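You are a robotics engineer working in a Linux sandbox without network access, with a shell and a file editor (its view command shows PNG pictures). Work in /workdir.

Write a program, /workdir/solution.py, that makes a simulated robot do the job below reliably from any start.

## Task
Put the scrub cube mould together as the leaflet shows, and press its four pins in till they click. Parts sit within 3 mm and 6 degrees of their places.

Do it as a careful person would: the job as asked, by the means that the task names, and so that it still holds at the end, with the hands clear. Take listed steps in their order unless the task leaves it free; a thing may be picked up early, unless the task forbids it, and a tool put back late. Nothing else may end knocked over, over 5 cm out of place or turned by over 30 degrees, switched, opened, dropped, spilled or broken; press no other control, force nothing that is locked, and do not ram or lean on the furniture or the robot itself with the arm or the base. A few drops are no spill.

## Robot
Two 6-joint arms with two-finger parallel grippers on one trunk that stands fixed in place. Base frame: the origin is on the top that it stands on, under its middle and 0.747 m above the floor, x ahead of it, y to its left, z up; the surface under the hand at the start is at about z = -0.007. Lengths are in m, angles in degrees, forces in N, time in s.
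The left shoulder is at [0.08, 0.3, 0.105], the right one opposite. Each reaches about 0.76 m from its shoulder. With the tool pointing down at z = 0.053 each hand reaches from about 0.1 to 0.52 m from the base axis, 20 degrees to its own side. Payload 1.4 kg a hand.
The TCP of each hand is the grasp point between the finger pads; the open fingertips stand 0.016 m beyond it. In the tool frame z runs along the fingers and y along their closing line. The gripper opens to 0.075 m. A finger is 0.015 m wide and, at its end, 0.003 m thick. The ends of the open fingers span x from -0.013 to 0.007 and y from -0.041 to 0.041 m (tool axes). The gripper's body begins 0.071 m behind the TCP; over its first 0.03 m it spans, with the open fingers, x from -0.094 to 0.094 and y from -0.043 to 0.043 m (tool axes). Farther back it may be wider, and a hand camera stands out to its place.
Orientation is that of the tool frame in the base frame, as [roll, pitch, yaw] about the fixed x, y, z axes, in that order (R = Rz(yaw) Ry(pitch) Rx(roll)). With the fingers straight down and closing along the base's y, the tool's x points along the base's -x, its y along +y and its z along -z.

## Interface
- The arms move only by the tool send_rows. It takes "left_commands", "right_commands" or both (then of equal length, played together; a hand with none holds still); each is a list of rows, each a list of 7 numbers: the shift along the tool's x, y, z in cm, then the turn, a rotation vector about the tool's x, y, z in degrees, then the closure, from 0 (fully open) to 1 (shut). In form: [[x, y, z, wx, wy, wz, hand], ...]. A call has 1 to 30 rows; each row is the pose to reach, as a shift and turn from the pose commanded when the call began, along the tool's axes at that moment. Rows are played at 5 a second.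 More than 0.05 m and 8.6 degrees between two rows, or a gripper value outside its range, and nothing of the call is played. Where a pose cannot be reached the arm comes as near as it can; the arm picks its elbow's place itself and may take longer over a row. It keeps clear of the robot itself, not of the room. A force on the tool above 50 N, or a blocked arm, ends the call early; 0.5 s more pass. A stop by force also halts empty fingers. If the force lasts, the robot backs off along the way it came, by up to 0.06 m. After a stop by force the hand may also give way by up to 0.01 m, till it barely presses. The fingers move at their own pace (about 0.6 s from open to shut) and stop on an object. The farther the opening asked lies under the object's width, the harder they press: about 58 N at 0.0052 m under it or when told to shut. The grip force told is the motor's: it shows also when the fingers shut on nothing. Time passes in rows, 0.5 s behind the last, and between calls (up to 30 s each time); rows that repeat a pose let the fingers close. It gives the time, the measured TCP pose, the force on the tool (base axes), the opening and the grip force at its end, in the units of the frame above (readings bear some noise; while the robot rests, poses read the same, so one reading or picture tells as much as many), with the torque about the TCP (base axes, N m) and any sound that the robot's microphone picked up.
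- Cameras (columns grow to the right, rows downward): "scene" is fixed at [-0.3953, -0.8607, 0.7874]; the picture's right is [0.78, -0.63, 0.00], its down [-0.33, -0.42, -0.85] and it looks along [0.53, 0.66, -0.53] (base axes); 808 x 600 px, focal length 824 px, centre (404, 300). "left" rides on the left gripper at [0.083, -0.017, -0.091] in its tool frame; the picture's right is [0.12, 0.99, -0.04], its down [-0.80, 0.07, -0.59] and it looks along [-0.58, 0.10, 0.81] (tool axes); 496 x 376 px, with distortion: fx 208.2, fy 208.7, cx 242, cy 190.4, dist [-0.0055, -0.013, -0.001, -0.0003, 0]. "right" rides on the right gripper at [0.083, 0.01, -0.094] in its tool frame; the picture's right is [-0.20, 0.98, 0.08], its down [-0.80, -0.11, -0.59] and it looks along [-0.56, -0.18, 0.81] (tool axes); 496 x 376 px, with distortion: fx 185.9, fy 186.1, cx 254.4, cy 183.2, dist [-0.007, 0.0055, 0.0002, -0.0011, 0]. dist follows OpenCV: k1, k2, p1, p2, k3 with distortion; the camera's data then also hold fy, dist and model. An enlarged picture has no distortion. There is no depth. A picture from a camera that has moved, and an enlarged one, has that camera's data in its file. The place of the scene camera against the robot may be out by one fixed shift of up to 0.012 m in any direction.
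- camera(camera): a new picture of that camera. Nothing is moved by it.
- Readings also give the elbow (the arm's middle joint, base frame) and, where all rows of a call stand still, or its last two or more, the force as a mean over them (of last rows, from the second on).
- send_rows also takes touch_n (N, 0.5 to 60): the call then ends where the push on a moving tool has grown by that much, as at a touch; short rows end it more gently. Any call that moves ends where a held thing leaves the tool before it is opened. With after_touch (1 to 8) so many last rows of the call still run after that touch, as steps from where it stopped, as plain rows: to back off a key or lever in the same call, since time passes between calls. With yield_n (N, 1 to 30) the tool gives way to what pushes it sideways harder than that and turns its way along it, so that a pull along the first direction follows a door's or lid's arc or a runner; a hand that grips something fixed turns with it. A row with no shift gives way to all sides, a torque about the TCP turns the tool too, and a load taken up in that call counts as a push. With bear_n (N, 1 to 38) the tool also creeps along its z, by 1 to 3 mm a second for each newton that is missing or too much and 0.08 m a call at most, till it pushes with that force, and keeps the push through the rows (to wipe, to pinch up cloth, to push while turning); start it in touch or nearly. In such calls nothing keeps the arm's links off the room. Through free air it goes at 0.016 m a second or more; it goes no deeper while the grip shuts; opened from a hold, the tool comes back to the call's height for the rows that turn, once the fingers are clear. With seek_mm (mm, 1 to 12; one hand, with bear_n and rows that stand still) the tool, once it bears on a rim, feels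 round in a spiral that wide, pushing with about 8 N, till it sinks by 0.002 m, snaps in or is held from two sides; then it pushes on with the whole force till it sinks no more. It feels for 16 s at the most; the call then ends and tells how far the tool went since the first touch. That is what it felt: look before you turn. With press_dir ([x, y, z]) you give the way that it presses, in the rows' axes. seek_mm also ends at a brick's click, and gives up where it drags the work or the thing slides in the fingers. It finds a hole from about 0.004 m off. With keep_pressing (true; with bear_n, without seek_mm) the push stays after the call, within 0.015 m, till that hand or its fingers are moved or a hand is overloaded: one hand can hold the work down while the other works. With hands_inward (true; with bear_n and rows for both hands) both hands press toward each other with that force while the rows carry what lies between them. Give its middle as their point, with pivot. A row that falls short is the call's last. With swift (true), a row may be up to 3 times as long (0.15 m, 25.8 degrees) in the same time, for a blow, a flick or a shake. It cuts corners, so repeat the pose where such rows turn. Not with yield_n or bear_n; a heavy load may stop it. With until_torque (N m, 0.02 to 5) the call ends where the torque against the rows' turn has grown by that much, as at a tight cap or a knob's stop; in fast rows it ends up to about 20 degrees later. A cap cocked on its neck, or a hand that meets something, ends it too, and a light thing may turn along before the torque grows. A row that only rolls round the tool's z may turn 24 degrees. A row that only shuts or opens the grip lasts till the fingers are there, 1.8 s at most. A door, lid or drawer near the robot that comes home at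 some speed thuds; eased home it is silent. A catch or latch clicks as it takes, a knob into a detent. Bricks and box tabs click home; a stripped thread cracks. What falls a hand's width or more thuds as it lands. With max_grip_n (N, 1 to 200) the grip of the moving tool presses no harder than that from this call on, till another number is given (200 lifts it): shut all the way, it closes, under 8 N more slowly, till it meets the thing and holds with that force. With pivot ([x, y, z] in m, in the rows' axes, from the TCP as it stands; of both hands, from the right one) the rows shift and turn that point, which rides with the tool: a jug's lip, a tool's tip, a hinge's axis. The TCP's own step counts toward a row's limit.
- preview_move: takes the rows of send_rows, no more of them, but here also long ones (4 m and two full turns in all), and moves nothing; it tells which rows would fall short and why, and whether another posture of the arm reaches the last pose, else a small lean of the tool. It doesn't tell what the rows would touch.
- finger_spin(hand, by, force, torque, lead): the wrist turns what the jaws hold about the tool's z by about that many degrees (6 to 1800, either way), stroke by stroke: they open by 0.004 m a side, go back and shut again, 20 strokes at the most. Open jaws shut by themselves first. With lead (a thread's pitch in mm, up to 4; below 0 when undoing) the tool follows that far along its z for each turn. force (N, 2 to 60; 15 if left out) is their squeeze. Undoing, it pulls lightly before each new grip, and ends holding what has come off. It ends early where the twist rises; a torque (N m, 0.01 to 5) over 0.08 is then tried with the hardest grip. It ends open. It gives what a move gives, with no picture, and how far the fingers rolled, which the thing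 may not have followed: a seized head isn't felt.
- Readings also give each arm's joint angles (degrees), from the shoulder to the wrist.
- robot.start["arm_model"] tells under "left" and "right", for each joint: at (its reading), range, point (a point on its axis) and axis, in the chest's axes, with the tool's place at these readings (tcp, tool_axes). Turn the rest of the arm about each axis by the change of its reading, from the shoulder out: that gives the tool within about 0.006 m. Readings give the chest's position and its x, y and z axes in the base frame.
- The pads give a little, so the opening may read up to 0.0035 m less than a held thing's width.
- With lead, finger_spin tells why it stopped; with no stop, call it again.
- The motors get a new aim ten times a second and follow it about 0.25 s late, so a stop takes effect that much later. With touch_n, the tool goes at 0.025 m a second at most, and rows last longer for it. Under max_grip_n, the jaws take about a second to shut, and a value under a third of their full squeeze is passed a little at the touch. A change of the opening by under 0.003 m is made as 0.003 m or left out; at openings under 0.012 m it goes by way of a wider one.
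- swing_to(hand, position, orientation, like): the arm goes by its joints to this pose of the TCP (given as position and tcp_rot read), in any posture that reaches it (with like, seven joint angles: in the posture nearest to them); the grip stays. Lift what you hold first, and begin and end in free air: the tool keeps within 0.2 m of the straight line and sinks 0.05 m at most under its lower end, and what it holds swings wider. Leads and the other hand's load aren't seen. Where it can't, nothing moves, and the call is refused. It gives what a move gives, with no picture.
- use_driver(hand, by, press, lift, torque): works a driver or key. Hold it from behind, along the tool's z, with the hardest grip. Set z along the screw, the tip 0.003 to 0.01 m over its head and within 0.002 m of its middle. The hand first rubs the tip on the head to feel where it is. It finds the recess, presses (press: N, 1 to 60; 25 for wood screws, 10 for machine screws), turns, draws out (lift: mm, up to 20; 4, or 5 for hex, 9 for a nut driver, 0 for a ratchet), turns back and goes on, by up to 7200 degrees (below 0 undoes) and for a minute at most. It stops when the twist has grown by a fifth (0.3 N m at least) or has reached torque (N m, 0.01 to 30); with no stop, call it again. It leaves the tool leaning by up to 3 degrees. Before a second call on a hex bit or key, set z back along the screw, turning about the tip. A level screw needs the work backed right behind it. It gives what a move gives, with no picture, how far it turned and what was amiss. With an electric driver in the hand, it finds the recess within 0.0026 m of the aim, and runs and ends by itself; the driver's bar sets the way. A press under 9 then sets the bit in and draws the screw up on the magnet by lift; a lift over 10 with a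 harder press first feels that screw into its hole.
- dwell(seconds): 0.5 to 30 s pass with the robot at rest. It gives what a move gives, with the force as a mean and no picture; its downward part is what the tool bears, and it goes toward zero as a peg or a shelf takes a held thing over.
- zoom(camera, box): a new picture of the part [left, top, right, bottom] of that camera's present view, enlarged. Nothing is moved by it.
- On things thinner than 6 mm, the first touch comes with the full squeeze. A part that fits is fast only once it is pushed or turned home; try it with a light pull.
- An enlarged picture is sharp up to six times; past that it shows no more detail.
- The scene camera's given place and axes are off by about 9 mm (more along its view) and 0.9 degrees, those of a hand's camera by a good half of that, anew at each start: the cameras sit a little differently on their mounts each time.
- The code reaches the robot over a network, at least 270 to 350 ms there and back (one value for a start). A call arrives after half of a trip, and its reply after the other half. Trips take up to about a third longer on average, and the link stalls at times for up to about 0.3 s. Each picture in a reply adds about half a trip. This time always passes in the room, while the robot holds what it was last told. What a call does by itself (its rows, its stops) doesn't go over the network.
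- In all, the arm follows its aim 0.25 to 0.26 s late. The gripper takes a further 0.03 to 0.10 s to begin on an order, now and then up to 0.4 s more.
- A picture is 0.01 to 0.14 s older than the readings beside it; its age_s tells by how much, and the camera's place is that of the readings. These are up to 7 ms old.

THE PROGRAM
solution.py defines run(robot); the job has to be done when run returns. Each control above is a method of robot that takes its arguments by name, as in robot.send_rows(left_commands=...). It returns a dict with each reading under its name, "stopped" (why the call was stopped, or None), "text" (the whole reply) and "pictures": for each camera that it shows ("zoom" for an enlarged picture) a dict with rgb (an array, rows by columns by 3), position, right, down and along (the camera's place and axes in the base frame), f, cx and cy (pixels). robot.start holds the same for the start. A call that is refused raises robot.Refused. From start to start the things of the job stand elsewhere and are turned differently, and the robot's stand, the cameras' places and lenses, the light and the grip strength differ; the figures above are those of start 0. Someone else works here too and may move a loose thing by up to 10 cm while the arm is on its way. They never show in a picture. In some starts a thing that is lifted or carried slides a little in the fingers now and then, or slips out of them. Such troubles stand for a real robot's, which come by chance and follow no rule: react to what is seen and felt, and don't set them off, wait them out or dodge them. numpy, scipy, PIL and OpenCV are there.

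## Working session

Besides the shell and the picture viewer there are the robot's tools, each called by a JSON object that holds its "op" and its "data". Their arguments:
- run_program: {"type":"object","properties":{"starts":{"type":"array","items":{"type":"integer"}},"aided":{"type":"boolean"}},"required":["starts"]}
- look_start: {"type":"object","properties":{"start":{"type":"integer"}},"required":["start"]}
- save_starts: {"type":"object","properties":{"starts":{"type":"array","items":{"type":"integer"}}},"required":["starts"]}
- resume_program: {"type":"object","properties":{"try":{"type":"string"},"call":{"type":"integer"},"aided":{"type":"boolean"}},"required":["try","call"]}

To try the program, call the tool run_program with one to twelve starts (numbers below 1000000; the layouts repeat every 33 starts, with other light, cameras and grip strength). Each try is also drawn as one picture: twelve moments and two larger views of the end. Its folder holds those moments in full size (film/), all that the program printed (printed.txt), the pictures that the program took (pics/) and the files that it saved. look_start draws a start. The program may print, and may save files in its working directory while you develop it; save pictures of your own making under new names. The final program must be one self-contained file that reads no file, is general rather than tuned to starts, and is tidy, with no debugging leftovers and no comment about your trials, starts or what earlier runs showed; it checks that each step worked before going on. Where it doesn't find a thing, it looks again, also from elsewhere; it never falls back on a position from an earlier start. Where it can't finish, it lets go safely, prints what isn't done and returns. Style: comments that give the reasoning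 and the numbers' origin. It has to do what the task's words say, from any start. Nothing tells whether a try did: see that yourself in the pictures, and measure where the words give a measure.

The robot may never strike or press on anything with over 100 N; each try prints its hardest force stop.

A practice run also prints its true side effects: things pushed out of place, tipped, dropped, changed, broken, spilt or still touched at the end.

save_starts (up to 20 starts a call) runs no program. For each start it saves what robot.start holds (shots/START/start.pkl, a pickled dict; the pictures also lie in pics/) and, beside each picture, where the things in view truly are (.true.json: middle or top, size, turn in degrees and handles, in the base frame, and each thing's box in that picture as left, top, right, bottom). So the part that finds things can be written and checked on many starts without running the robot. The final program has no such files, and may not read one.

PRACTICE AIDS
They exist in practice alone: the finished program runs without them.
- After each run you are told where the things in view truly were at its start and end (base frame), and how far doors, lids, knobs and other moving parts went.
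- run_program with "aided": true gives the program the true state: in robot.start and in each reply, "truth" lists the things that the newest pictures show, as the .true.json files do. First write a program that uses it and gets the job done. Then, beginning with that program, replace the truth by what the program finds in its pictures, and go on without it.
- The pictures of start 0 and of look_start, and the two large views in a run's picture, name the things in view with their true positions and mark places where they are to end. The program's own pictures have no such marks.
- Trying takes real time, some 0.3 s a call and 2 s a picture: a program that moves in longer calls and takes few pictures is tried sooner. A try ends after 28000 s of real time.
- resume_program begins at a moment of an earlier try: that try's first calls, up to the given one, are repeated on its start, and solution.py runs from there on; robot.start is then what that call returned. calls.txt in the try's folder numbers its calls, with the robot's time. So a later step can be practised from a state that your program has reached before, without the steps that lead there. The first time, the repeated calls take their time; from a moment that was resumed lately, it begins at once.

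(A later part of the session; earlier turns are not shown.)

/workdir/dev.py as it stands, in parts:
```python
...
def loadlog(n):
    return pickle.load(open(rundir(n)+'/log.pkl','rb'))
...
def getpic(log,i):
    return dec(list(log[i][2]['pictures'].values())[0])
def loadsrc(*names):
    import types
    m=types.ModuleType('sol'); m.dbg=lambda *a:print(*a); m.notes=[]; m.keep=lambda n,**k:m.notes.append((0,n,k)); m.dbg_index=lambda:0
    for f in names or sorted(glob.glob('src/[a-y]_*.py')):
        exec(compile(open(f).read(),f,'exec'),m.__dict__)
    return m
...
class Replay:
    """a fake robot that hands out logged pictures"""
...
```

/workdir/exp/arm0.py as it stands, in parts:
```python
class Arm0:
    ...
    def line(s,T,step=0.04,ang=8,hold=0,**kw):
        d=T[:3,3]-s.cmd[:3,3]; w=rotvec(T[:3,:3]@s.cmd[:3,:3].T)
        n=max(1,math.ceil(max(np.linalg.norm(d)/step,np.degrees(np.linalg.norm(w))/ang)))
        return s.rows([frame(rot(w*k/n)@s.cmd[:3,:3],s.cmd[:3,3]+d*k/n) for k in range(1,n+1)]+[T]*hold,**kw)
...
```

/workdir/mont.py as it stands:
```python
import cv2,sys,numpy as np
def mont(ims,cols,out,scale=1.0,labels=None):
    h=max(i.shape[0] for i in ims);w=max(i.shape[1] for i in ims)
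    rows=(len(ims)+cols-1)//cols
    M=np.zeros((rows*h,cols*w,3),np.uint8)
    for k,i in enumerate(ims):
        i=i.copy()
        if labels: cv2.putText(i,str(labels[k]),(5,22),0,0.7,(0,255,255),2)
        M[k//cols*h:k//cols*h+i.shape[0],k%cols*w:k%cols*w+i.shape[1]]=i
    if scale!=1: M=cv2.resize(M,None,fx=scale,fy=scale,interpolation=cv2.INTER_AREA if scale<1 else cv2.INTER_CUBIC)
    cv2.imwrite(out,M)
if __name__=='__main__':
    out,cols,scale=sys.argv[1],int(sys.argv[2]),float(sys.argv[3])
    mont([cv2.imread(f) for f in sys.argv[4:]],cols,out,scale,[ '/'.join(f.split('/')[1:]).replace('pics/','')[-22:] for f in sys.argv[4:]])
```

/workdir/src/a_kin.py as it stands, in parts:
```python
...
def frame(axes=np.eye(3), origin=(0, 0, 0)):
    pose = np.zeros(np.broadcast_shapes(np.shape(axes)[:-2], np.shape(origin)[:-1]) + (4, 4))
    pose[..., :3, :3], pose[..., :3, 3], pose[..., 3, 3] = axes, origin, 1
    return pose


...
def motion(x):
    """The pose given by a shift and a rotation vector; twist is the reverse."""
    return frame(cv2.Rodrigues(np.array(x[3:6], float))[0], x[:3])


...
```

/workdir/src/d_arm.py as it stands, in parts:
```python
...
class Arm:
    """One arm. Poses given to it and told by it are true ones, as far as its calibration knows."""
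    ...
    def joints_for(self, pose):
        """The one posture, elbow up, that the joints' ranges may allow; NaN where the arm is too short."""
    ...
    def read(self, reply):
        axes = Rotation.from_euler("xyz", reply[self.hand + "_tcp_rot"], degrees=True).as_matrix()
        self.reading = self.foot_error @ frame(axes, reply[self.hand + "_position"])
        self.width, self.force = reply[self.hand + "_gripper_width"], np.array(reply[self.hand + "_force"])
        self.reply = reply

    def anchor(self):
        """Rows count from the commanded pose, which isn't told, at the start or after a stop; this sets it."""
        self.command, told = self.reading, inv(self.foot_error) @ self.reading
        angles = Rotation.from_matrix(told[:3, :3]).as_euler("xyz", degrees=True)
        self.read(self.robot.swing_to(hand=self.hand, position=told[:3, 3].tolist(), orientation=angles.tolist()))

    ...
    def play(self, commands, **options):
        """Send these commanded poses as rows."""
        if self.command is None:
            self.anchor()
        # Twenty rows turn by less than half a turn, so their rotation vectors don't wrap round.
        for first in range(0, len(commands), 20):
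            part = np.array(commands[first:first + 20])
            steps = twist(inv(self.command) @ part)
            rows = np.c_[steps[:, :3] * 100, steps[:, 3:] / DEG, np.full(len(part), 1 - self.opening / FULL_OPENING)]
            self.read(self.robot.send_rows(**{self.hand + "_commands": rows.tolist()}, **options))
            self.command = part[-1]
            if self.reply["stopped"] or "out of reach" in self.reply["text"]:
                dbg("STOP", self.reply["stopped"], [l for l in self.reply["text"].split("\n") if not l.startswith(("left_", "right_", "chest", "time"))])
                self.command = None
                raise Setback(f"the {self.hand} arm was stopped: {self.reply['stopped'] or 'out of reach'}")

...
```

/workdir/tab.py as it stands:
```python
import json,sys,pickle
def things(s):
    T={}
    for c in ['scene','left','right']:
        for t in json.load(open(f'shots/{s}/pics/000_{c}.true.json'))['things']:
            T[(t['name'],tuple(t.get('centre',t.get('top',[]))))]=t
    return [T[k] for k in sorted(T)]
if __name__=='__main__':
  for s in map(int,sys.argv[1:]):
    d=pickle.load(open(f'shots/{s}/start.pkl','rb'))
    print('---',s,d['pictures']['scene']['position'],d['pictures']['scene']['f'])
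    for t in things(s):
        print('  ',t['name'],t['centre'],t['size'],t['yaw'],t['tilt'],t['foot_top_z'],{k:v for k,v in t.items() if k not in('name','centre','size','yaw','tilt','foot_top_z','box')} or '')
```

```bash
cd /workdir && ls runs && cat runs/011_start12/printed.txt | cut -c1-200 | head -150; tail -25 runs/011_start5/printed.txt | cut -c1-200
```

```text
002_start1
004_start4
005_start4
006_start0
006_start12
006_start19
007_start12
008_start4
009_start0
009_start12
009_start19
009_start3
009_start5
009_start8
010_start12
010_start18
010_start27
010_start5
011_start12
011_start5
[24] tips [-3.29  4.11  2.65] 0.9987973145101589
[24] calib right [288.23 -22.33  15.72] -93.7 scale 1.0016 worst 3.9 [-0.01 -0.11 -0.38  0.64  0.11 -1.7 ]
[45] tips [-0.13  1.18  1.84] 0.9668024386798295
[45] calib left [289.37 -27.59  12.29] -95.7 scale 1.0086 worst 4.1 [-0.03 -0.03  0.07 -0.47 -2.07 -1.52]
[47]   plate side wall [366.18 227.03  -2.54] 85.4 score 0.80 share 0.75
[47]   plate side wall [408.66 222.42  -0.95] 84.6 score 0.63 share 0.80
[47]   plate long divider [323.55 229.81  -0.97] 85.2 score 0.74 share 0.91
[47]   plate long divider [276.05 234.34   0.13] 85.4 score 0.67 share 0.95
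[50]   plate end wall [ 381.41 -338.86   -0.61] 83.7 score 1.00 share 0.84
[50]   plate end wall [ 332.53 -333.75    0.8 ] 83.6 score 0.78 share 0.67
[50]   plate cross divider [ 245.33 -323.88   -0.  ] 101.7 score 0.83 share 0.80
[50]   plate cross divider [ 288.88 -328.44    0.94] 83.5 score 0.81 share 1.00
[50]   plate cross divider [ 202.07 -318.68   -0.17] 83.3 score 0.80 share 0.68
[50] plan side wall left 0.0 [-0.   -0.   39.23] [ 0.  0. -1.] seat [  0.   -63.62 -10.05]
[53] refit [-0.9   7.37  0.09  7.44  0.19 -0.52] 0.83
[56] refit [-0.22 -0.94  0.4  -2.1   0.83  0.18] 0.70
[60] gripped 9.7 [ 1.9  -0.28  0.31 -0.05 -0.52  0.05]
[64] sight [ 0.32  0.12  0.86  0.29 -0.38 -0.47] 0.86 [ 0.92 -0.61  0.22 -0.62 -0.25 -0.34] 0.96
[66] sight [-0.01 -0.22  0.05 -0.18 -0.02 -0.08] 0.86 [-0.35  0.53 -0.02 -0.13 -0.12  0.2 ] 0.96
[66]    err [ 1.42  0.6  19.46  1.42  0.4  19.88]
[68] sight [ 0.    0.23  0.23  0.23 -0.03  0.05] 0.86 [-0.02 -1.13 -0.1  -0.02  0.29 -0.17] 0.99
[68]    err [-0.69 -0.29 11.31 -0.69 -0.56 10.91]
[70] sight [-0.13  0.22 -0.33  0.17  0.19  0.04] 0.86 [-0.63  1.12  0.26 -0.02 -0.22  0.21] 0.99
[70]    err [ 0.56 -0.47 11.04  0.56 -0.88 10.35]
[72] sight [ 0.07 -0.08  0.28 -0.09 -0.12  0.04] 0.86 [-0.18  0.25  0.09 -0.    0.04  0.06] 0.99
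[72]    err [ 0.68 -0.05 11.85  0.68 -0.6  11.67]
[74] sight [-0.01  0.05 -0.19  0.04  0.08 -0.03] 0.86 [-0.4   0.19 -0.15  0.01 -0.01  0.03] 0.99
[74]    err [ 0.66 -0.44 11.8   0.66 -0.43 11.32]
[76] sight [ 0.02 -0.1   0.17 -0.09 -0.07 -0.02] 0.86 [ 0.51  0.03  0.21  0.02 -0.1  -0.03] 0.99
[76]    err [-1.03 -0.1  11.55 -1.03 -0.4  11.08]
[78] sight [-0.07 -0.1   0.06 -0.11  0.1   0.02] 0.86 [-0.22 -0.16 -0.07 -0.01  0.07 -0.  ] 0.99
[78]    err [-0.47  0.1  12.21 -0.47 -0.1  11.8 ]
[79]    down [ 0.69  0.25 -0.39  0.68  0.04  0.92] [ 0.3 -2.2  3.8]
[80] sight [-0.11 -0.06 -0.31 -0.07  0.15 -0.07] 0.83 [ 0.45  0.03 -0.09  0.09 -0.07  0.01] 1.00
[80]    seen [-0.56  0.07  0.08 -0.56 -0.38  0.72]
[83] plan side wall left -0.5 [-2.78 -0.   38.99] [ 0.17  0.   -0.98] seat [  0.    63.62 -10.05]
[86] refit [-0.44  2.53  0.14  2.5   0.5   0.63] 0.80
[92] refit [ 1.87  0.82 -1.73  0.3  -1.23 -0.28] 0.80
[96] gripped 9.7 [-0.05  0.05  0.47  0.03  0.16 -0.02]
[100] sight [-1.53  0.13 -0.79 -0.05 -0.03 -0.3 ] 0.84 [-1.02 -1.82 -2.53  0.02 -0.05 -0.26] 0.90
[102] sight [-0.14  0.03 -0.02  0.09  0.13  0.01] 0.85 [ 0.25 -0.56  1.2   0.34  0.19 -0.01] 0.88
[102]    err [-2.94  0.11 11.32 -2.94  0.25 10.89]
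[104] sight [ 0.32  0.21  0.35  0.11 -0.38  0.03] 0.86 [0.1  0.28 0.22 0.05 0.   0.03] 0.89
[104]    err [ 0.67 -0.6  10.66  0.67 -1.05 11.58]
[106] sight [-0.01 -0.09 -0.05 -0.04  0.04 -0.04] 0.88 [-0.15 -0.11 -0.18 -0.02 -0.03 -0.02] 0.88
[106]    err [-0.24  0.09 11.03 -0.24 -0.4  10.86]
[107]    down [0.51 0.23 0.33 0.51 0.27 1.19] [ 0.6  0.7 -0.2]
[108] sight [-0.22 -0.09 -0.08 -0.1   0.19  0.03] 0.82 [-0.06 -0.03 -0.05 -0.06  0.07 -0.02] 0.92
[108]    seen [ 0.14 -0.18  0.84  0.14 -0.02  1.31]
[111] plan long divider left 0.0 [-0.   -0.   39.23] [ 0.  0. -1.] seat [  0.   -20.2  -10.05]
[114] refit [ 0.53  7.31 -0.75  8.03 -0.42  0.15] 0.87
[120] refit [-1.2  -1.33  1.2  -2.91 -0.12 -0.29] 0.83
[124] gripped 3.5 [ 1.04  0.17  0.29 -0.01 -0.17  0.11]
[128] sight [-1.12  0.34  0.58  0.46 -0.01 -0.54] 0.91 [ 0.86  1.14  0.62 -0.27 -0.18 -0.11] 0.85
[130] sight [-0.24 -0.35 -0.24 -0.35  0.3  -0.04] 0.71 [-0.73  0.47  0.01 -0.16 -0.04  0.19] 0.86
[130]    err [ 0.58 -0.24 19.93  0.58 -1.31 18.77]
[132] sight [-0.07 -0.12 -0.26 -0.24  0.08  0.01] 0.90 [-0.15  0.31  0.13 -0.05  0.02  0.06] 0.87
[132]    err [ 0.15 -1.22 10.36  0.15 -1.33  9.29]
[134] sight [ 0.06 -0.31  0.08 -0.39 -0.05 -0.01] 0.90 [-0.35 -0.    0.2   0.01  0.01  0.02] 0.87
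[134]    err [-0.02 -0.81  9.38 -0.02 -0.86  8.85]
[136] sight [-0.1  -0.33 -0.34 -0.42  0.19 -0.03] 0.88 [ 0.1   0.09 -0.01  0.09  0.06 -0.06] 0.88
[136]    err [-0.48 -0.67 10.63 -0.48 -0.84  9.46]
[138] sight [ 0.35 -0.15  0.66  0.   -0.62 -0.18] 0.73 [ 0.26  0.03  0.24  0.05 -0.02  0.02] 0.88
[138]    err [ 0.66  0.08 12.29  0.63 -0.29 15.36]
[140] sight [ 0.36  0.42  0.58  0.61 -0.54 -0.09] 0.77 [ 0.52 -0.73 -0.39 -0.02  0.03 -0.15] 0.88
[140]    err [-0.69  2.19 13.61 -0.72  1.61 16.98]
[142] sight [-0.08  0.09 -0.11  0.05  0.12  0.09] 0.73 [ 0.17 -0.49 -0.12 -0.05  0.07 -0.08] 0.87
[142]    err [-1.14  0.81 15.2  -1.15  2.26 15.95]
[144] sight [ 0.06  0.01  0.23 -0.01 -0.05  0.05] 0.79 [ 0.26 -0.47 -0.06 -0.08 -0.04 -0.05] 0.86
[144]    err [ 0.08  1.57 13.45  0.08  2.29 12.61]
[146]    down [ 1.54 -0.07  0.64  1.53 -0.56  2.45] [-0.2  0.4  3.6]
[147] sight [-0.28  0.02 -0.35  0.04  0.34 -0.03] 0.88 [ 0.32  0.21 -0.28  0.05 -0.1   0.06] 0.86
[147]    seen [ 0.7  -0.14  1.42  0.7  -0.59  1.55]
[150] plan long divider left -0.5 [-2.78 -0.   38.99] [ 0.17  0.   -0.98] seat [  0.    20.2  -10.05]
[153] refit [ 0.56  0.48 -0.67 -1.91  0.12 -0.44] 0.84
[157] refit [-0.47 -0.32 -0.31 -0.26  0.08 -0.04] 0.79
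[160] gripped 3.5 [ 0.6  -0.49 -0.02 -0.04 -0.16  0.03]
[164] sight [-0.45  0.43  0.8   0.34 -0.2  -0.61] 0.88 [-0.47  0.29 -0.5   0.42 -0.03  0.06] 0.84
[166] sight [-0.33 -0.34 -0.23 -0.36  0.38  0.01] 0.79 [-0.32 -0.22 -0.01  0.01  0.1   0.1 ] 0.82
[166]    err [-0.08 -0.5  17.61 -0.09 -1.33 17.57]
[168] sight [ 0.34 -0.2   0.36 -0.14 -0.39 -0.13] 0.85 [ 0.29  0.05  0.51  0.02  0.01 -0.04] 0.83
[168]    err [-0.63 -1.29 10.64 -0.63 -0.99 10.56]
[170] sight [-0.45 -0.42 -0.33 -0.43  0.49  0.02] 0.84 [-0.34  0.13 -0.11 -0.01 -0.02  0.04] 0.83
[170]    err [-0.14 -0.85 12.84 -0.15 -0.61 11.54]
[172] sight [ 0.13 -0.18  0.04 -0.27 -0.2  -0.04] 0.83 [ 0.36 -0.21  0.1   0.02 -0.   -0.05] 0.82
[172]    err [-0.11 -0.44 10.49 -0.11 -0.7   9.7 ]
[174] sight [ 0.09 -0.26  0.31 -0.24 -0.15 -0.05] 0.79 [-0.59  0.64  0.44  0.   -0.03  0.11] 0.82
[174]    err [ 0.34 -0.31 11.81  0.34 -0.7  12.6 ]
[176] sight [ 0.72  0.47  0.24  0.52 -0.73 -0.17] 0.75 [ 0.57 -0.7  -0.1  -0.01  0.02 -0.06] 0.83
[176]    err [ 0.32  1.76 11.55  0.3   1.06 14.12]
[178] sight [ 0.75  0.4   0.42  0.47 -0.88 -0.13] 0.83 [-0.14 -0.25 -0.5  -0.06  0.03 -0.02] 0.83
[178]    err [ 0.67  2.41 15.71  0.62  1.21 20.33]
[180] sight [-0.86 -0.06 -0.28 -0.03  0.94  0.24] 0.72 [ 0.07  0.03 -0.08 -0.02  0.02 -0.03] 0.83
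[180]    err [ 0.21  0.97 14.25  0.2   2.29 12.62]
[182]    down [ 2.9   0.68  8.67  2.88  0.88 11.73] [2.7 0.  9.4]
[183] sight [-1.04 -0.53 -0.54 -0.64  1.09  0.19] 0.76 [ 0.08 -0.27 -0.57  0.03  0.07 -0.05] 0.82
[183]    seen [ 1.56  0.07 10.63  1.55  1.23 10.09]
[186] plan end wall right -1.3 [-5.47 -0.   35.22] [ 0.34  0.   -0.94] seat [-83.82   0.     0.  ]
[191] refit [-2.1  -2.66 -0.96 -3.57 -0.2  -0.04] 0.88
[196] refit [-1.25 -1.33 -0.21 -2.19  0.38 -0.1 ] 0.86
[199] gripped 9.7 [-2.09  0.63  1.24  0.36  0.38 -0.33]
[203] sight [-0.47  0.27 -0.17  0.4   0.17  0.35] 0.82 [ 1.39  2.75 -0.62 -0.4   0.18  0.47] 0.86
[205] sight [ 0.04  0.22  0.13  0.17 -0.09  0.12] 0.84 [ 0.68  0.92  0.06 -0.04 -0.04 -0.21] 0.83
[205]    err [-2.43 -0.3  45.58 -2.43  0.63 45.02]
[207] sight [ 0.09  0.11  0.1   0.03 -0.12  0.07] 0.85 [ 0.4   0.27 -0.1  -0.01  0.01 -0.12] 0.85
[207]    err [-1.25  0.49 38.54 -1.25  1.39 38.77]
[209] sight [ 0.04  0.11 -0.16  0.03  0.04  0.07] 0.85 [-0.08  0.08 -0.17  0.03 -0.01  0.04] 0.83
[209]    err [ 0.4   0.35 38.09  0.4   0.83 38.24]
[211] sight [-0.03 -0.02 -0.01 -0.05  0.02 -0.01] 0.87 [-0.08 -0.14  0.23 -0.01  0.   -0.  ] 0.84
[211]    err [ 0.5  -0.32 37.48  0.5  -0.31 37.26]
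[212]    down [0.12 0.92 0.24 0.12 0.67 1.46] [0.4 3.4 5.9]
[213] sight [ 0.13  0.02 -0.75 -0.11  0.22  0.15] 0.92 [-0.07  0.06  0.09  0.04  0.05 -0.  ] 0.82
[213]    seen [ 0.46  0.19 -0.1   0.46  0.22  0.46]
[216] plan end wall right -1.3 [-5.47 -0.   35.22] [ 0.34  0.   -0.94] seat [83.82  0.    0.  ]
[218] refit [-3.31 -3.28 -1.21 -3.07  0.62 -0.12] 0.90
[221] refit [ 1.07 -1.71 -0.67 -2.79 -0.25  0.13] 0.86
[226] gripped 9.5 [-1.41  0.59  0.34  0.12  0.16 -0.25]
[229] sight [ 0.47  0.18  0.83  0.27 -0.07  0.32] 0.84 [-1.64 -3.11  0.31  0.02  0.11  0.29] 0.87
[231] sight [ 0.2   0.29 -0.4   0.24  0.04  0.23] 0.80 [-0.42 -0.08 -0.12  0.09 -0.05 -0.09] 0.86
[231]    err [-0.35  0.08 44.59 -0.35  0.86 43.86]
[233] sight [ 0.07  0.07  0.12 -0.01 -0.1   0.05] 0.83 [ 0.24  0.34  0.1   0.   -0.01 -0.04] 0.86
[233]    err [-1.07 -1.86 38.56 -1.07 -1.1  38.5 ]
[235] sight [-0.08  0.05  0.56 -0.04 -0.21 -0.03] 0.84 [-0.25 -0.12  0.19  0.02  0.02  0.02] 0.87
[235]    err [-1.15 -1.28 38.   -1.15 -1.58 38.25]
[237] sight [ 0.01  0.02  0.17 -0.07 -0.11  0.02] 0.82 [ 0.06  0.14 -0.14 -0.01 -0.02  0.01] 0.86
[237]    err [-0.51 -0.65 37.1  -0.51 -0.85 37.4 ]
[239] sight [-0.11  0.01  0.58 -0.06 -0.19 -0.06] 0.82 [ 0.45  0.33  0.12 -0.04 -0.01 -0.13] 0.87
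[239]    err [ 0.5   1.32 38.83  0.49  1.22 39.88]
[241] sight [-0.07 -0.04  0.56 -0.11 -0.22 -0.04] 0.82 [ 0.64  0.79 -0.03 -0.02  0.   -0.13] 0.88
[241]    err [-0.19  2.11 39.18 -0.19  2.06 40.12]
[243] sight [ 0.02  0.12 -0.3   0.05  0.14  0.08] 0.82 [ 0.04 -0.09 -0.17 -0.    0.03  0.03] 0.88
[243]    err [ 1.36  0.31 38.63  1.36 -0.18 38.46]
[245] sight [-0.02  0.04  0.6  -0.08 -0.28  0.01] 0.83 [-0.1  -0.11  0.2   0.05 -0.03  0.08] 0.87
[245]    err [ 1.09 -0.36 38.92  1.09 -0.28 39.3 ]
[247]    down [0.86 0.56 1.76 0.85 1.33 3.4 ] [0.  2.6 9.3]
[248] sight [ 0.12 -0.04 -0.45 -0.18  0.1   0.12] 0.89 [-0.35  1.31  0.12 -0.14 -0.05  0.01] 0.85
[248]    seen [-0.39 -0.15  1.37 -0.4   0.73  3.07]
[251] plan cross divider right -1.3 [-5.47 -0.   35.22] [ 0.34  0.   -0.94] seat [40.4  0.   0. ]
[253] refit [-3.05 -4.6  -0.84 -4.94  0.22  0.16] 1.00
[258] refit [ 3.3   1.8   0.44  3.24 -0.16  0.24] 0.83
[263] gripped 3.2 [-0.59 -0.5  -0.82 -0.22  0.2  -0.06]
[266] sight [-0.65  0.18 -1.42  0.17 -0.38  0.02] 0.89 [-0.46 -2.15 -0.35  0.09  0.1   0.34] 0.88
[268] sight [-0.16  0.17  0.34  0.12 -0.02  0.05] 0.91 [ 0.66  0.7   0.1  -0.06  0.04 -0.09] 0.87
[268]    err [ 1.85 -1.11 43.86  1.85 -1.25 43.86]
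[270] sight [-0.1   0.07  0.15  0.05  0.01  0.02] 0.88 [-0.76 -0.63 -0.02  0.02 -0.04  0.06] 0.87
[270]    err [ 0.26 -1.07 38.99  0.26 -0.92 38.83]
[272] sight [ 0.02  0.09  0.11  0.07 -0.11  0.06] 0.85 [-0.05 -0.01  0.16 -0.01 -0.   -0.  ] 0.87
[272]    err [-1.57  0.3  37.91 -1.57  0.89 37.72]
[274] sight [ 0.03 -0.02 -0.25  0.04  0.1  -0.01] 0.87 [ 0.11  0.18  0.06  0.03  0.01 -0.04] 0.88
[274]    err [-1.12  0.95 37.37 -1.12  1.49 37.3 ]
[152] plan end wall right -0.7 [-7.02 -0.   37.96] [ 0.17  0.   -0.98] seat [88.51  0.    0.  ]
[157] refit [-0.12 -4.26  0.15 -5.78  0.59 -0.08] 0.80
[160] refit [-0.34  0.16 -0.22 -0.19  0.62  0.18] 0.67
[163] gripped 10.3 [-1.88  0.12  0.07 -0.16  0.43 -0.2 ]
[166] sight [ 0.25  0.37  1.3   0.5  -0.4  -0.17] 0.72 [ 0.54 -0.31  0.24 -0.16  0.07  0.4 ] 0.80
[168] sight [-0.29  0.14  0.2   0.18  0.   -0.08] 0.74 [-0.04 -0.02  0.41 -0.09  0.06  0.03] 0.78
[168]    err [-0.98 -0.64 46.67 -0.99 -1.61 47.28]
[170] sight [ 0.03  0.12  0.16  0.18  0.15 -0.04] 0.77 [ 0.25  0.17  0.08  0.01 -0.06 -0.04] 0.79
[170]    err [-0.18 -0.02 39.17 -0.18 -0.43 38.41]
[171]    down [-0.26  0.33  0.68 -0.26  0.46 -0.33] [-1.6 -1.6  2.6]
[172] sight [ 0.11  0.06  0.32  0.02 -0.17 -0.08] 0.79 [-0.28  0.27  0.14 -0.15 -0.04  0.07] 0.83
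[172]    seen [-0.63  0.4   0.64 -0.63  0.24  0.43]
CRASH Traceback (most recent call last):
  File "solution.py", line 1208, in run
    _run(L)
    ~~~~^^^
  File "solution.py", line 1167, in run
    arm, part, grip, seat = job.plan_plate([p for p in job.loose if p.shape.name == name], seats)
                            ~~~~~~~~~~~~~~^^^^^^^^^^^^^^^^^^^^^^^^^^^^^^^^^^^^^^^^^^^^^^^^^^^^^^^
  File "solution.py", line 1086, in plan_plate
    raise Setback(f"no arm can carry the {shape.name} to its place")
<run_path>.Setback: no arm can carry the end wall to its place

wall 533 cpu 12 calls 176
                                                                                                                                                                                                        
```

View /workdir/start0/pics/000_scene.png

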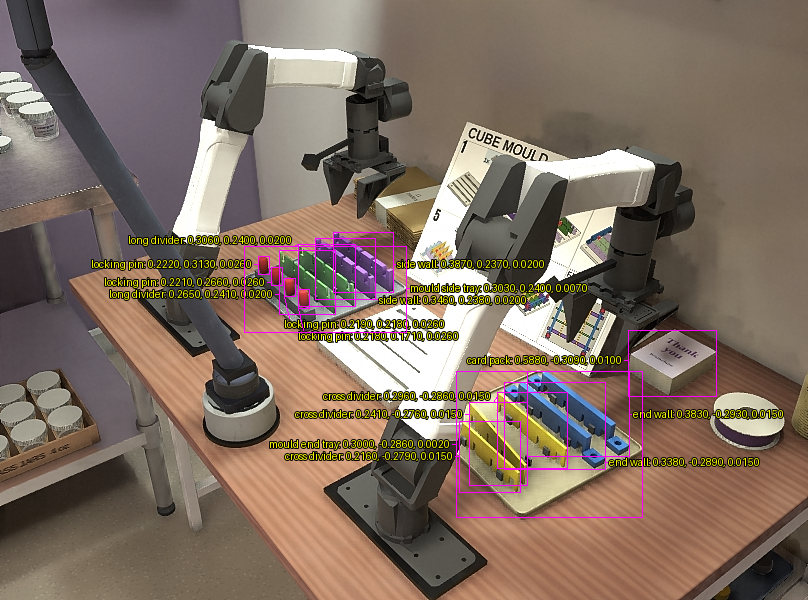

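```bash
cd /workdir && ls runs/011_start12 runs/011_start12/film | head -40; sed -n 150,220p runs/011_start12/printed.txt | cut -c1-160 | grep -v sight; python3 tab.py 5
```

```text
runs/011_start12:
calls.txt
film
film.png
log.pkl
pics
printed.txt
solution.py

runs/011_start12/film:
00_0s.png
01_22s.png
02_57s.png
03_79s.png
04_105s.png
05_142s.png
06_191s.png
07_240s.png
08_298s.png
09_369s.png
10_487s.png
11_579s.png
[274]    err [-1.12  0.95 37.37 -1.12  1.49 37.3 ]
[276]    err [-1.35  0.62 38.52 -1.35  1.19 38.12]
[278]    err [-1.27  0.4  38.94 -1.27  0.46 38.97]
[280]    err [-0.89  0.15 39.   -0.9  -0.08 39.19]
[282]    err [-0.42  0.42 38.6  -0.42  0.19 38.95]
[283]    down [0.48 0.54 1.94 0.48 0.04 2.47] [-1.6  0.   4.9]
[284]    seen [ 0.13  0.01  2.14  0.12 -0.74  1.79]
[287] plan cross divider right -1.3 [-5.47 -0.   35.22] [ 0.34  0.   -0.94] seat [-40.4   0.    0. ]
[289] refit [-0.47 -2.37  0.03 -1.12  0.    0.31] 0.84
[294] refit [ 1.33 -0.72 -0.46 -0.1   0.05  0.25] 0.90
[299] gripped 3.0 [-0.18  0.43 -0.31 -0.06  0.07 -0.15]
[305]    err [ 0.85 -1.85 46.68  0.84 -2.57 46.72]
[307]    err [-1.34 -0.72 38.57 -1.35 -0.35 39.21]
[309]    err [-1.21  0.21 37.24 -1.21  0.42 37.51]
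[311]    err [-0.46  1.52 36.74 -0.47  2.08 37.86]
[313]    err [-0.64  1.61 37.56 -0.64  1.57 37.36]
[315]    err [ 1.51 -0.11 39.55  1.51 -0.79 39.31]
[317]    err [ 1.3  -1.01 38.69  1.29 -1.43 37.85]
[319]    err [-0.78 -0.07 38.52 -0.78 -0.21 38.53]
[321]    down [0.5  0.88 0.87 0.49 1.53 2.41] [-0.5  2.8  3.4]
[322]    seen [0.38 0.62 1.43 0.38 0.91 1.82]
[325] plan cross divider right -1.3 [ 5.47  0.   35.22] [-0.34 -0.   -0.94] seat [0. 0. 0.]
[327] refit [-1.    1.42 -0.06  3.24  0.13 -0.02] 1.00
[333] refit [-0.83 -2.07 -0.53 -3.47  0.13  0.04] 0.92
[336] gripped 3.0 [-0.71  0.18 -0.74 -0.1  -0.12  0.14]
[341]    err [ 0.45  0.13 46.27  0.45 -1.03 45.92]
[343]    err [ 1.19  1.19 38.63  1.19  1.13 38.49]
[345]    err [ 1.    0.55 38.52  1.    0.87 38.02]
[347]    err [-0.03 -1.26 38.93 -0.03 -0.69 37.61]
[349]    err [ 0.15 -1.88 38.92  0.15 -0.95 38.62]
[351]    err [-0.41 -0.82 38.79 -0.42 -0.04 39.31]
[353]    err [ 0.3   0.61 36.35  0.3   0.81 37.62]
[355]    err [-0.74  0.9  37.86 -0.74  0.38 38.32]
[357]    down [-0.72 -1.09  2.01 -0.72 -1.5   1.37] [-0.2  1.6  5.5]
[358]    seen [-0.11 -0.32  2.08 -0.11 -0.95  2.21]
wall 986 cpu 21 calls 362
                                                                                                                                                                
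--- 5 [-0.2704  0.7134  1.1528] 824.2
   cross divider [0.172, -0.213, 0.023] [0.158, 0.004, 0.038] 86.0 0 [0.004, 0.042] 
   cross divider [0.219, -0.239, 0.023] [0.158, 0.004, 0.038] 85.0 0 [0.004, 0.042] 
   cross divider [0.278, -0.221, 0.023] [0.158, 0.004, 0.038] 89.0 0 [0.004, 0.042] 
   end wall [0.325, -0.222, 0.023] [0.213, 0.021, 0.038] 89.0 0 [0.004, 0.042] 
   end wall [0.375, -0.223, 0.023] [0.213, 0.021, 0.038] 89.0 0 [0.004, 0.042] 
   locking pin [0.175, 0.363, 0.009] [0.019, 0.019, 0.054] -28.0 90 [-0.004, 0.021] 
   locking pin [0.243, 0.278, 0.035] [0.019, 0.019, 0.054] -96.0 0 [0.009, 0.062] 
   locking pin [0.268, 0.51, 0.008] [0.019, 0.019, 0.054] 85.0 90 [-0.005, 0.022] 
   locking pin [0.283, 0.401, 0.014] [0.019, 0.019, 0.054] 76.0 90 [0.004, 0.023] 
   long divider [0.301, 0.352, 0.029] [0.207, 0.004, 0.049] -96.0 0 [0.004, 0.053] 
   long divider [0.346, 0.347, 0.029] [0.207, 0.004, 0.049] -96.0 0 [0.004, 0.053] 
   mould end tray [0.283, -0.221, 0.009] [0.243, 0.248, 0.02] -91.0 0 [-0.001, 0.019] 
   mould side tray [0.343, 0.347, 0.014] [0.243, 0.248, 0.031] -96.0 0 [-0.001, 0.03] 
   ribbon reel [0.57, -0.335, 0.014] [0.092, 0.092, 0.03] -136.0 0 [-0.001, 0.029] 
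   side wall [0.391, 0.342, 0.029] [0.207, 0.011, 0.049] -96.0 0 [0.004, 0.053] 
   side wall [0.436, 0.338, 0.029] [0.207, 0.011, 0.049] 84.0 0 [0.004, 0.053] 
```

View /workdir/runs/011_start12/film.png

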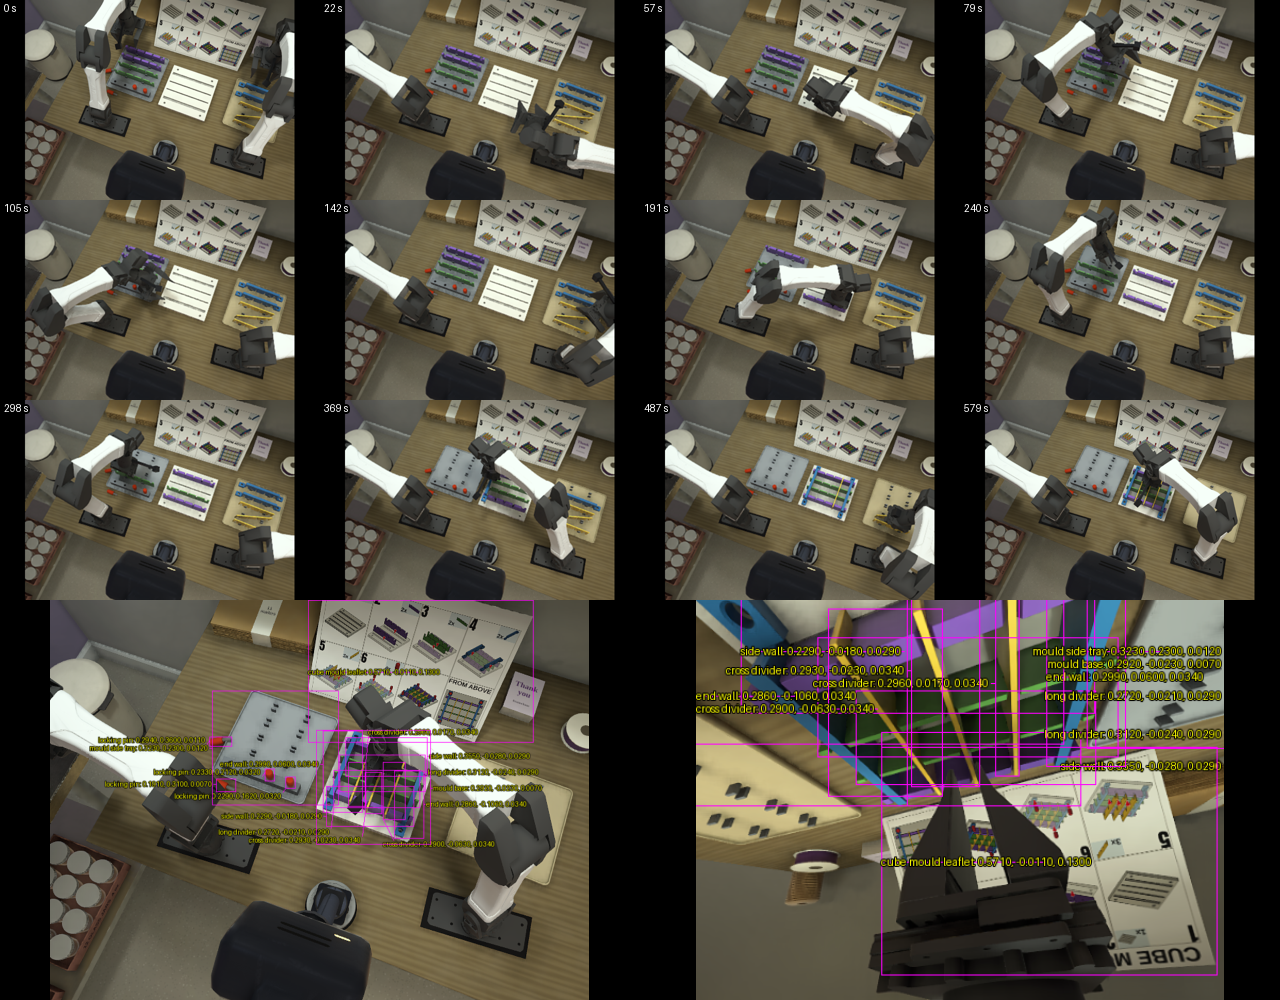

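```bash
cd /workdir && ls shots | sort -n | tr '\n' ' '; ls exp; python3 - <<'E'
from tab import things
import os,collections
for s in sorted(map(int,os.listdir('shots'))):
    c=collections.Counter(t['name'] for t in things(s))
    miss={k:v-c[k] for k,v in {'mould base':1,'side wall':2,'long divider':2,'end wall':2,'cross divider':3,'locking pin':4,'mould side tray':1,'mould end tray':1}.items() if c[k]!=v}
    b=[t for t in things(s) if t['name']=='mould base']
    print(s,miss,b[0]['centre'] if b else None,b[0]['yaw'] if b else None, [t['tilt'] for t in things(s) if t['name']=='locking pin'])
E
```

```text
0 1 2 3 4 5 6 7 8 9 10 11 12 13 14 15 16 17 18 19 20 21 22 23 24 25 26 27 28 29 30 31 32 33 34 35 36 37 38 39 Tc4.npy
a_old.py
arm0.py
b_old.py
c1.pkl
c1.py
c2.py
c2b.py
c3.pkl
c3.py
c4.py
c5.py
c6.py
c_old.py
e1.py
e2.py
e3.py
e4.py
e5.py
e6.py
e7.py
g1.py
g2.py
g3.py
g4.py
k1.py
k2.py
k3.py
k4.py
k5.py
k6.py
k7.py
r1.py
0 {'mould base': 1} None None [0, 0, 0, 0]
1 {'mould base': 1, 'locking pin': 1} None None [90, 82, 0]
2 {'mould base': 1} None None [0, 90, 90, 90]
3 {'mould base': 1} None None [102, 0, 90, 99]
4 {'mould base': 1} None None [5, 0, 90, 98]
5 {'mould base': 1} None None [90, 0, 90, 90]
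6 {'mould base': 1} None None [101, 102, 0, 90]
7 {'mould base': 1} None None [90, 0, 0, 90]
8 {'locking pin': 1} [0.306, 0.112, 0.009] -95.0 [90, 0, 0]
9 {'locking pin': 1} [0.309, 0.121, 0.009] -92.0 [90, 0, 0]
10 {'locking pin': 1} [0.298, 0.127, 0.0] -90.0 [91, 0, 0]
11 {'mould base': 1} None None [90, 0, 0, 0]
12 {'mould base': 1} None None [90, 0, 0, 100]
13 {'mould base': 1} None None [90, 90, 0, 90]
14 {'mould base': 1} None None [90, 102, 0, 90]
15 {'mould base': 1, 'locking pin': 1} None None [90, 0, 0]
16 {'mould base': 1} None None [0, 0, 0, 90]
17 {'mould base': 1} None None [0, 4, 0, 90]
18 {'mould base': 1} None None [69, 91, 0, 102]
19 {'mould base': 1} None None [0, 0, 84, 90]
20 {'mould base': 1} None None [85, 0, 0, 92]
21 {'mould base': 1} None None [90, 0, 0, 90]
22 {'mould base': 1, 'locking pin': 1} None None [90, 0, 0]
23 {'locking pin': 1} [0.302, 0.061, 0.004] -91.0 [90, 90, 0]
24 {'mould base': 1, 'mould end tray': 1} None None [90, 8, 0, 90]
25 {'mould base': 1} None None [90, 0, 0, 102]
26 {'mould base': 1} None None [90, 0, 0, 5]
27 {'mould base': 1} None None [90, 92, 0, 4]
28 {'mould base': 1} None None [0, 0, 95, 90]
29 {'locking pin': 1} [0.284, 0.119, 0.006] -95.0 [0, 90, 90]
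30 {'mould base': 1} None None [90, 6, 0, 90]
31 {'mould base': 1} None None [100, 90, 0, 90]
32 {'mould base': 1} None None [102, 0, 106, 99]
33 {'mould base': 1, 'locking pin': 1} None None [0, 0, 0]
34 {'mould base': 1} None None [90, 90, 82, 0]
35 {'mould base': 1} None None [0, 90, 90, 90]
36 {'mould base': 1, 'locking pin': 1} None None [102, 0, 98]
37 {'mould base': 1} None None [5, 0, 90, 90]
38 {'mould base': 1} None None [90, 0, 90, 90]
39 {'mould base': 1} None None [102, 102, 0, 90]
```

```bash
cd /workdir && python3 - <<'E'
from tab import things
import os,collections
for s in [0,33,1,34,2,35,3,36,4,37,5,38,6,39,8,9,10,23,29]:
    T=things(s)
    g=lambda n:[(t['centre'][:2],t['yaw']) for t in T if t['name']==n]
    print(s,g('mould side tray'),g('mould end tray'),g('mould base'),[(t['centre'][:2],t['tilt']) for t in T if t['name']=='locking pin' and t['tilt']])
E
python3 - <<'E'
import sys; sys.path.insert(0,'/workdir')
import os; os.chdir('/workdir')
from dev import *
log,notes=loadlog('runs/011_start12')
print(log[-1][2]['text'])
print([t for t in log[-1][2]['truth'] if t['name']=='locking pin'][:2])
import json
print(json.load(open('shots/5/pics/000_scene.true.json')).keys())
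E
```

```text
0 [([0.303, 0.24], -92.0)] [([0.3, -0.286], -95.0)] [] []
33 [([0.303, 0.24], -92.0)] [([0.3, -0.286], -95.0)] [] []
1 [([0.304, 0.268], -96.0)] [([0.268, -0.219], -101.0)] [] [([0.176, 0.265], 90), ([0.209, 0.327], 82)]
34 [([0.304, 0.268], -96.0)] [([0.268, -0.219], -101.0)] [] [([0.13, 0.284], 90), ([0.203, 0.41], 90), ([0.209, 0.327], 82)]
2 [([0.296, 0.308], -91.0)] [([0.281, -0.191], -91.0)] [] [([0.211, 0.517], 90), ([0.229, 0.285], 90), ([0.303, 0.533], 90)]
35 [([0.296, 0.308], -91.0)] [([0.281, -0.191], -91.0)] [] [([0.212, 0.447], 90), ([0.229, 0.285], 90), ([0.304, 0.476], 90)]
3 [([0.257, 0.272], -84.0)] [([0.305, -0.234], -83.0)] [] [([0.129, 0.228], 102), ([0.173, 0.401], 90), ([0.209, 0.404], 99)]
36 [([0.257, 0.272], -84.0)] [([0.305, -0.234], -83.0)] [] [([0.128, 0.228], 102), ([0.211, 0.407], 98)]
4 [([0.33, 0.329], -95.0)] [([0.297, -0.185], -91.0)] [] [([0.224, 0.33], 5), ([0.268, 0.359], 90), ([0.275, 0.466], 98)]
37 [([0.33, 0.329], -95.0)] [([0.297, -0.185], -91.0)] [] [([0.224, 0.33], 5), ([0.272, 0.359], 90), ([0.306, 0.508], 90)]
5 [([0.343, 0.347], -96.0)] [([0.283, -0.221], -91.0)] [] [([0.175, 0.363], 90), ([0.268, 0.51], 90), ([0.283, 0.401], 90)]
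38 [([0.343, 0.347], -96.0)] [([0.283, -0.221], -91.0)] [] [([0.185, 0.363], 90), ([0.265, 0.501], 90), ([0.283, 0.401], 90)]
6 [([0.254, 0.239], -85.0)] [([0.305, -0.28], -85.0)] [] [([0.135, 0.213], 101), ([0.138, 0.344], 102), ([0.194, 0.231], 90)]
39 [([0.254, 0.239], -85.0)] [([0.305, -0.28], -85.0)] [] [([0.137, 0.343], 102), ([0.138, 0.214], 102), ([0.192, 0.231], 90)]
8 [([0.338, 0.366], -95.0)] [([0.312, -0.149], -90.0)] [([0.306, 0.112], -95.0)] [([0.166, 0.376], 90)]
9 [([0.328, 0.376], -92.0)] [([0.329, -0.158], -89.0)] [([0.309, 0.121], -92.0)] [([0.19, 0.35], 90)]
10 [([0.31, 0.382], -90.0)] [([0.316, -0.126], -99.0)] [([0.298, 0.127], -90.0)] [([0.203, 0.365], 91)]
23 [([0.318, 0.316], -91.0)] [([0.314, -0.229], -102.0)] [([0.302, 0.061], -91.0)] [([0.174, 0.316], 90), ([0.192, 0.435], 90)]
29 [([0.317, 0.372], -95.0)] [([0.27, -0.17], -96.0)] [([0.284, 0.119], -95.0)] [([0.251, 0.355], 90), ([0.268, 0.435], 90)]
time_s: 578.7
left_position: [0.1176, 0.5369, 0.2301]
left_tcp_rot: [178.8, 30.6, -103.3]
left_force: [1.3, 0.5, 1.3]
left_wrist_torque: [0.03, 0.03, 0.01]
left_gripper_width: 0.0143
left_grip_force: 0.0
left_joint angles: [-75.2, -19.8, 0.0, 98.8, 70.4, 92.0, 1.3]
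left_elbow: [0.042, 0.233, 0.3532]
right_position: [0.2874, -0.0195, 0.1027]
right_tcp_rot: [178.5, 19.4, 174.2]
right_force: [-0.1, -0.9, -0.9]
right_wrist_torque: [0.08, -0.05, 0.02]
right_gripper_width: 0.014
right_grip_force: 0.0
right_joint angles: [52.5, 13.8, 0.0, 93.3, 61.0, 105.6, 56.4]
right_elbow: [0.1111, -0.234, 0.361]
right joints allow a turn about the tool's z of: [60.0, -180.0]
chest position: [0.0002, -0.0001, 0.105]
chest axes: [[1.0, 0.0, 0.0], [0.0, 1.0, 0.0], [0.0, 0.0, 1.0]]
[{'name': 'locking pin', 'centre': [0.191, 0.31, 0.007], 'size': [0.018, 0.018, 0.051], 'yaw': 172.0, 'tilt': 90, 'foot_top_z': [-0.004, 0.017]}, {'name': 'locking pin', 'centre': [0.294, 0.36, 0.011], 'size': [0.018, 0.018, 0.051], 'yaw': 27.0, 'tilt': 100, 'foot_top_z': [-0.004, 0.025]}]
dict_keys(['time_s', 'things'])
```

```bash
cd /workdir && cat > exp/f1.py <<'E'
import sys; sys.path.insert(0,'.')
from dev import *
from scipy.spatial.transform import Rotation as R
S=loadsrc()
W=400;H=260
ims=[]
for run in sys.argv[1:]:
    log,notes=loadlog(run)
    rb=Replay(log)
    for hand in ('left','right'):
        arm=S.Arm(rb,hand); cmd=None; rec=[]
        for i,(n,kw,r) in enumerate(log):
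            if n=='swing_to' and kw['hand']==hand:
                cmd=S.frame(R.from_euler('xyz',kw['orientation'],degrees=True).as_matrix(),kw['position']); arm.read(r)
            elif n=='send_rows' and hand+'_commands' in kw:
                row=np.array(kw[hand+'_commands'][-1]); q0=arm.joints_for(arm.reading); c0=arm.joints_for(cmd)
                cmd=cmd@S.motion(np.r_[row[:3]/100,row[3:6]*S.DEG]); arm.read(r)
                q1=arm.joints_for(arm.reading); q2=q1
                if i+1<len(log) and log[i+1][0]=='zoom' and log[i+1][1]['camera']==hand:
                    p=log[i+1][2]['pictures']['zoom']; arm.reading=S.frame(R.from_matrix(np.c_[p['right'],p['down'],p['along']]).as_matrix(),p['position'])@S.inv(arm.told_mount); q2=arm.joints_for(arm.reading)
                if len(kw[hand+'_commands'])==1: rec.append((c0,arm.joints_for(cmd),q0,q1,q2))
        rec=np.array(rec)/S.DEG
        print(run,hand,len(rec),'creep after reply',np.abs(rec[:,4]-rec[:,3]).max(0))
        for j in range(6):
            im=np.full((H,H,3),255,np.uint8); k=100
            cv2.line(im,(0,H//2),(H,H//2),(200,200,200)); cv2.line(im,(H//2,0),(H//2,H),(200,200,200)); cv2.line(im,(0,H),(H,0),(200,200,200))
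            for t in(-1,-.5,.5,1): cv2.line(im,(int(H/2+k*t),0),(int(H/2+k*t),H),(235,235,235))
            for c0,c,q0,q1,q2 in rec: cv2.circle(im,(int(H/2+k*(c[j]-q0[j])),int(H/2-k*(q2[j]-q0[j]))),2,(200,0,0),-1)
            cv2.putText(im,f'{hand} J{j+1}',(5,15),0,.5,(0,0,0)); ims.append(im)
mont(ims,6,'v/fric.png',1)
E
python3 exp/f1.py runs/011_start12 runs/011_start5
```

```text
runs/011_start12 left 47 creep after reply [0.2134 0.2553 0.2825 0.3221 0.282  0.1826]
runs/011_start12 right 65 creep after reply [0.2348 0.1636 0.203  0.1465 0.1502 0.1195]
runs/011_start5 left 28 creep after reply [0.1696 0.2079 0.2201 0.1951 0.1839 0.1171]
runs/011_start5 right 7 creep after reply [0.1288 0.155  0.1684 0.1992 0.1737 0.3094]
```

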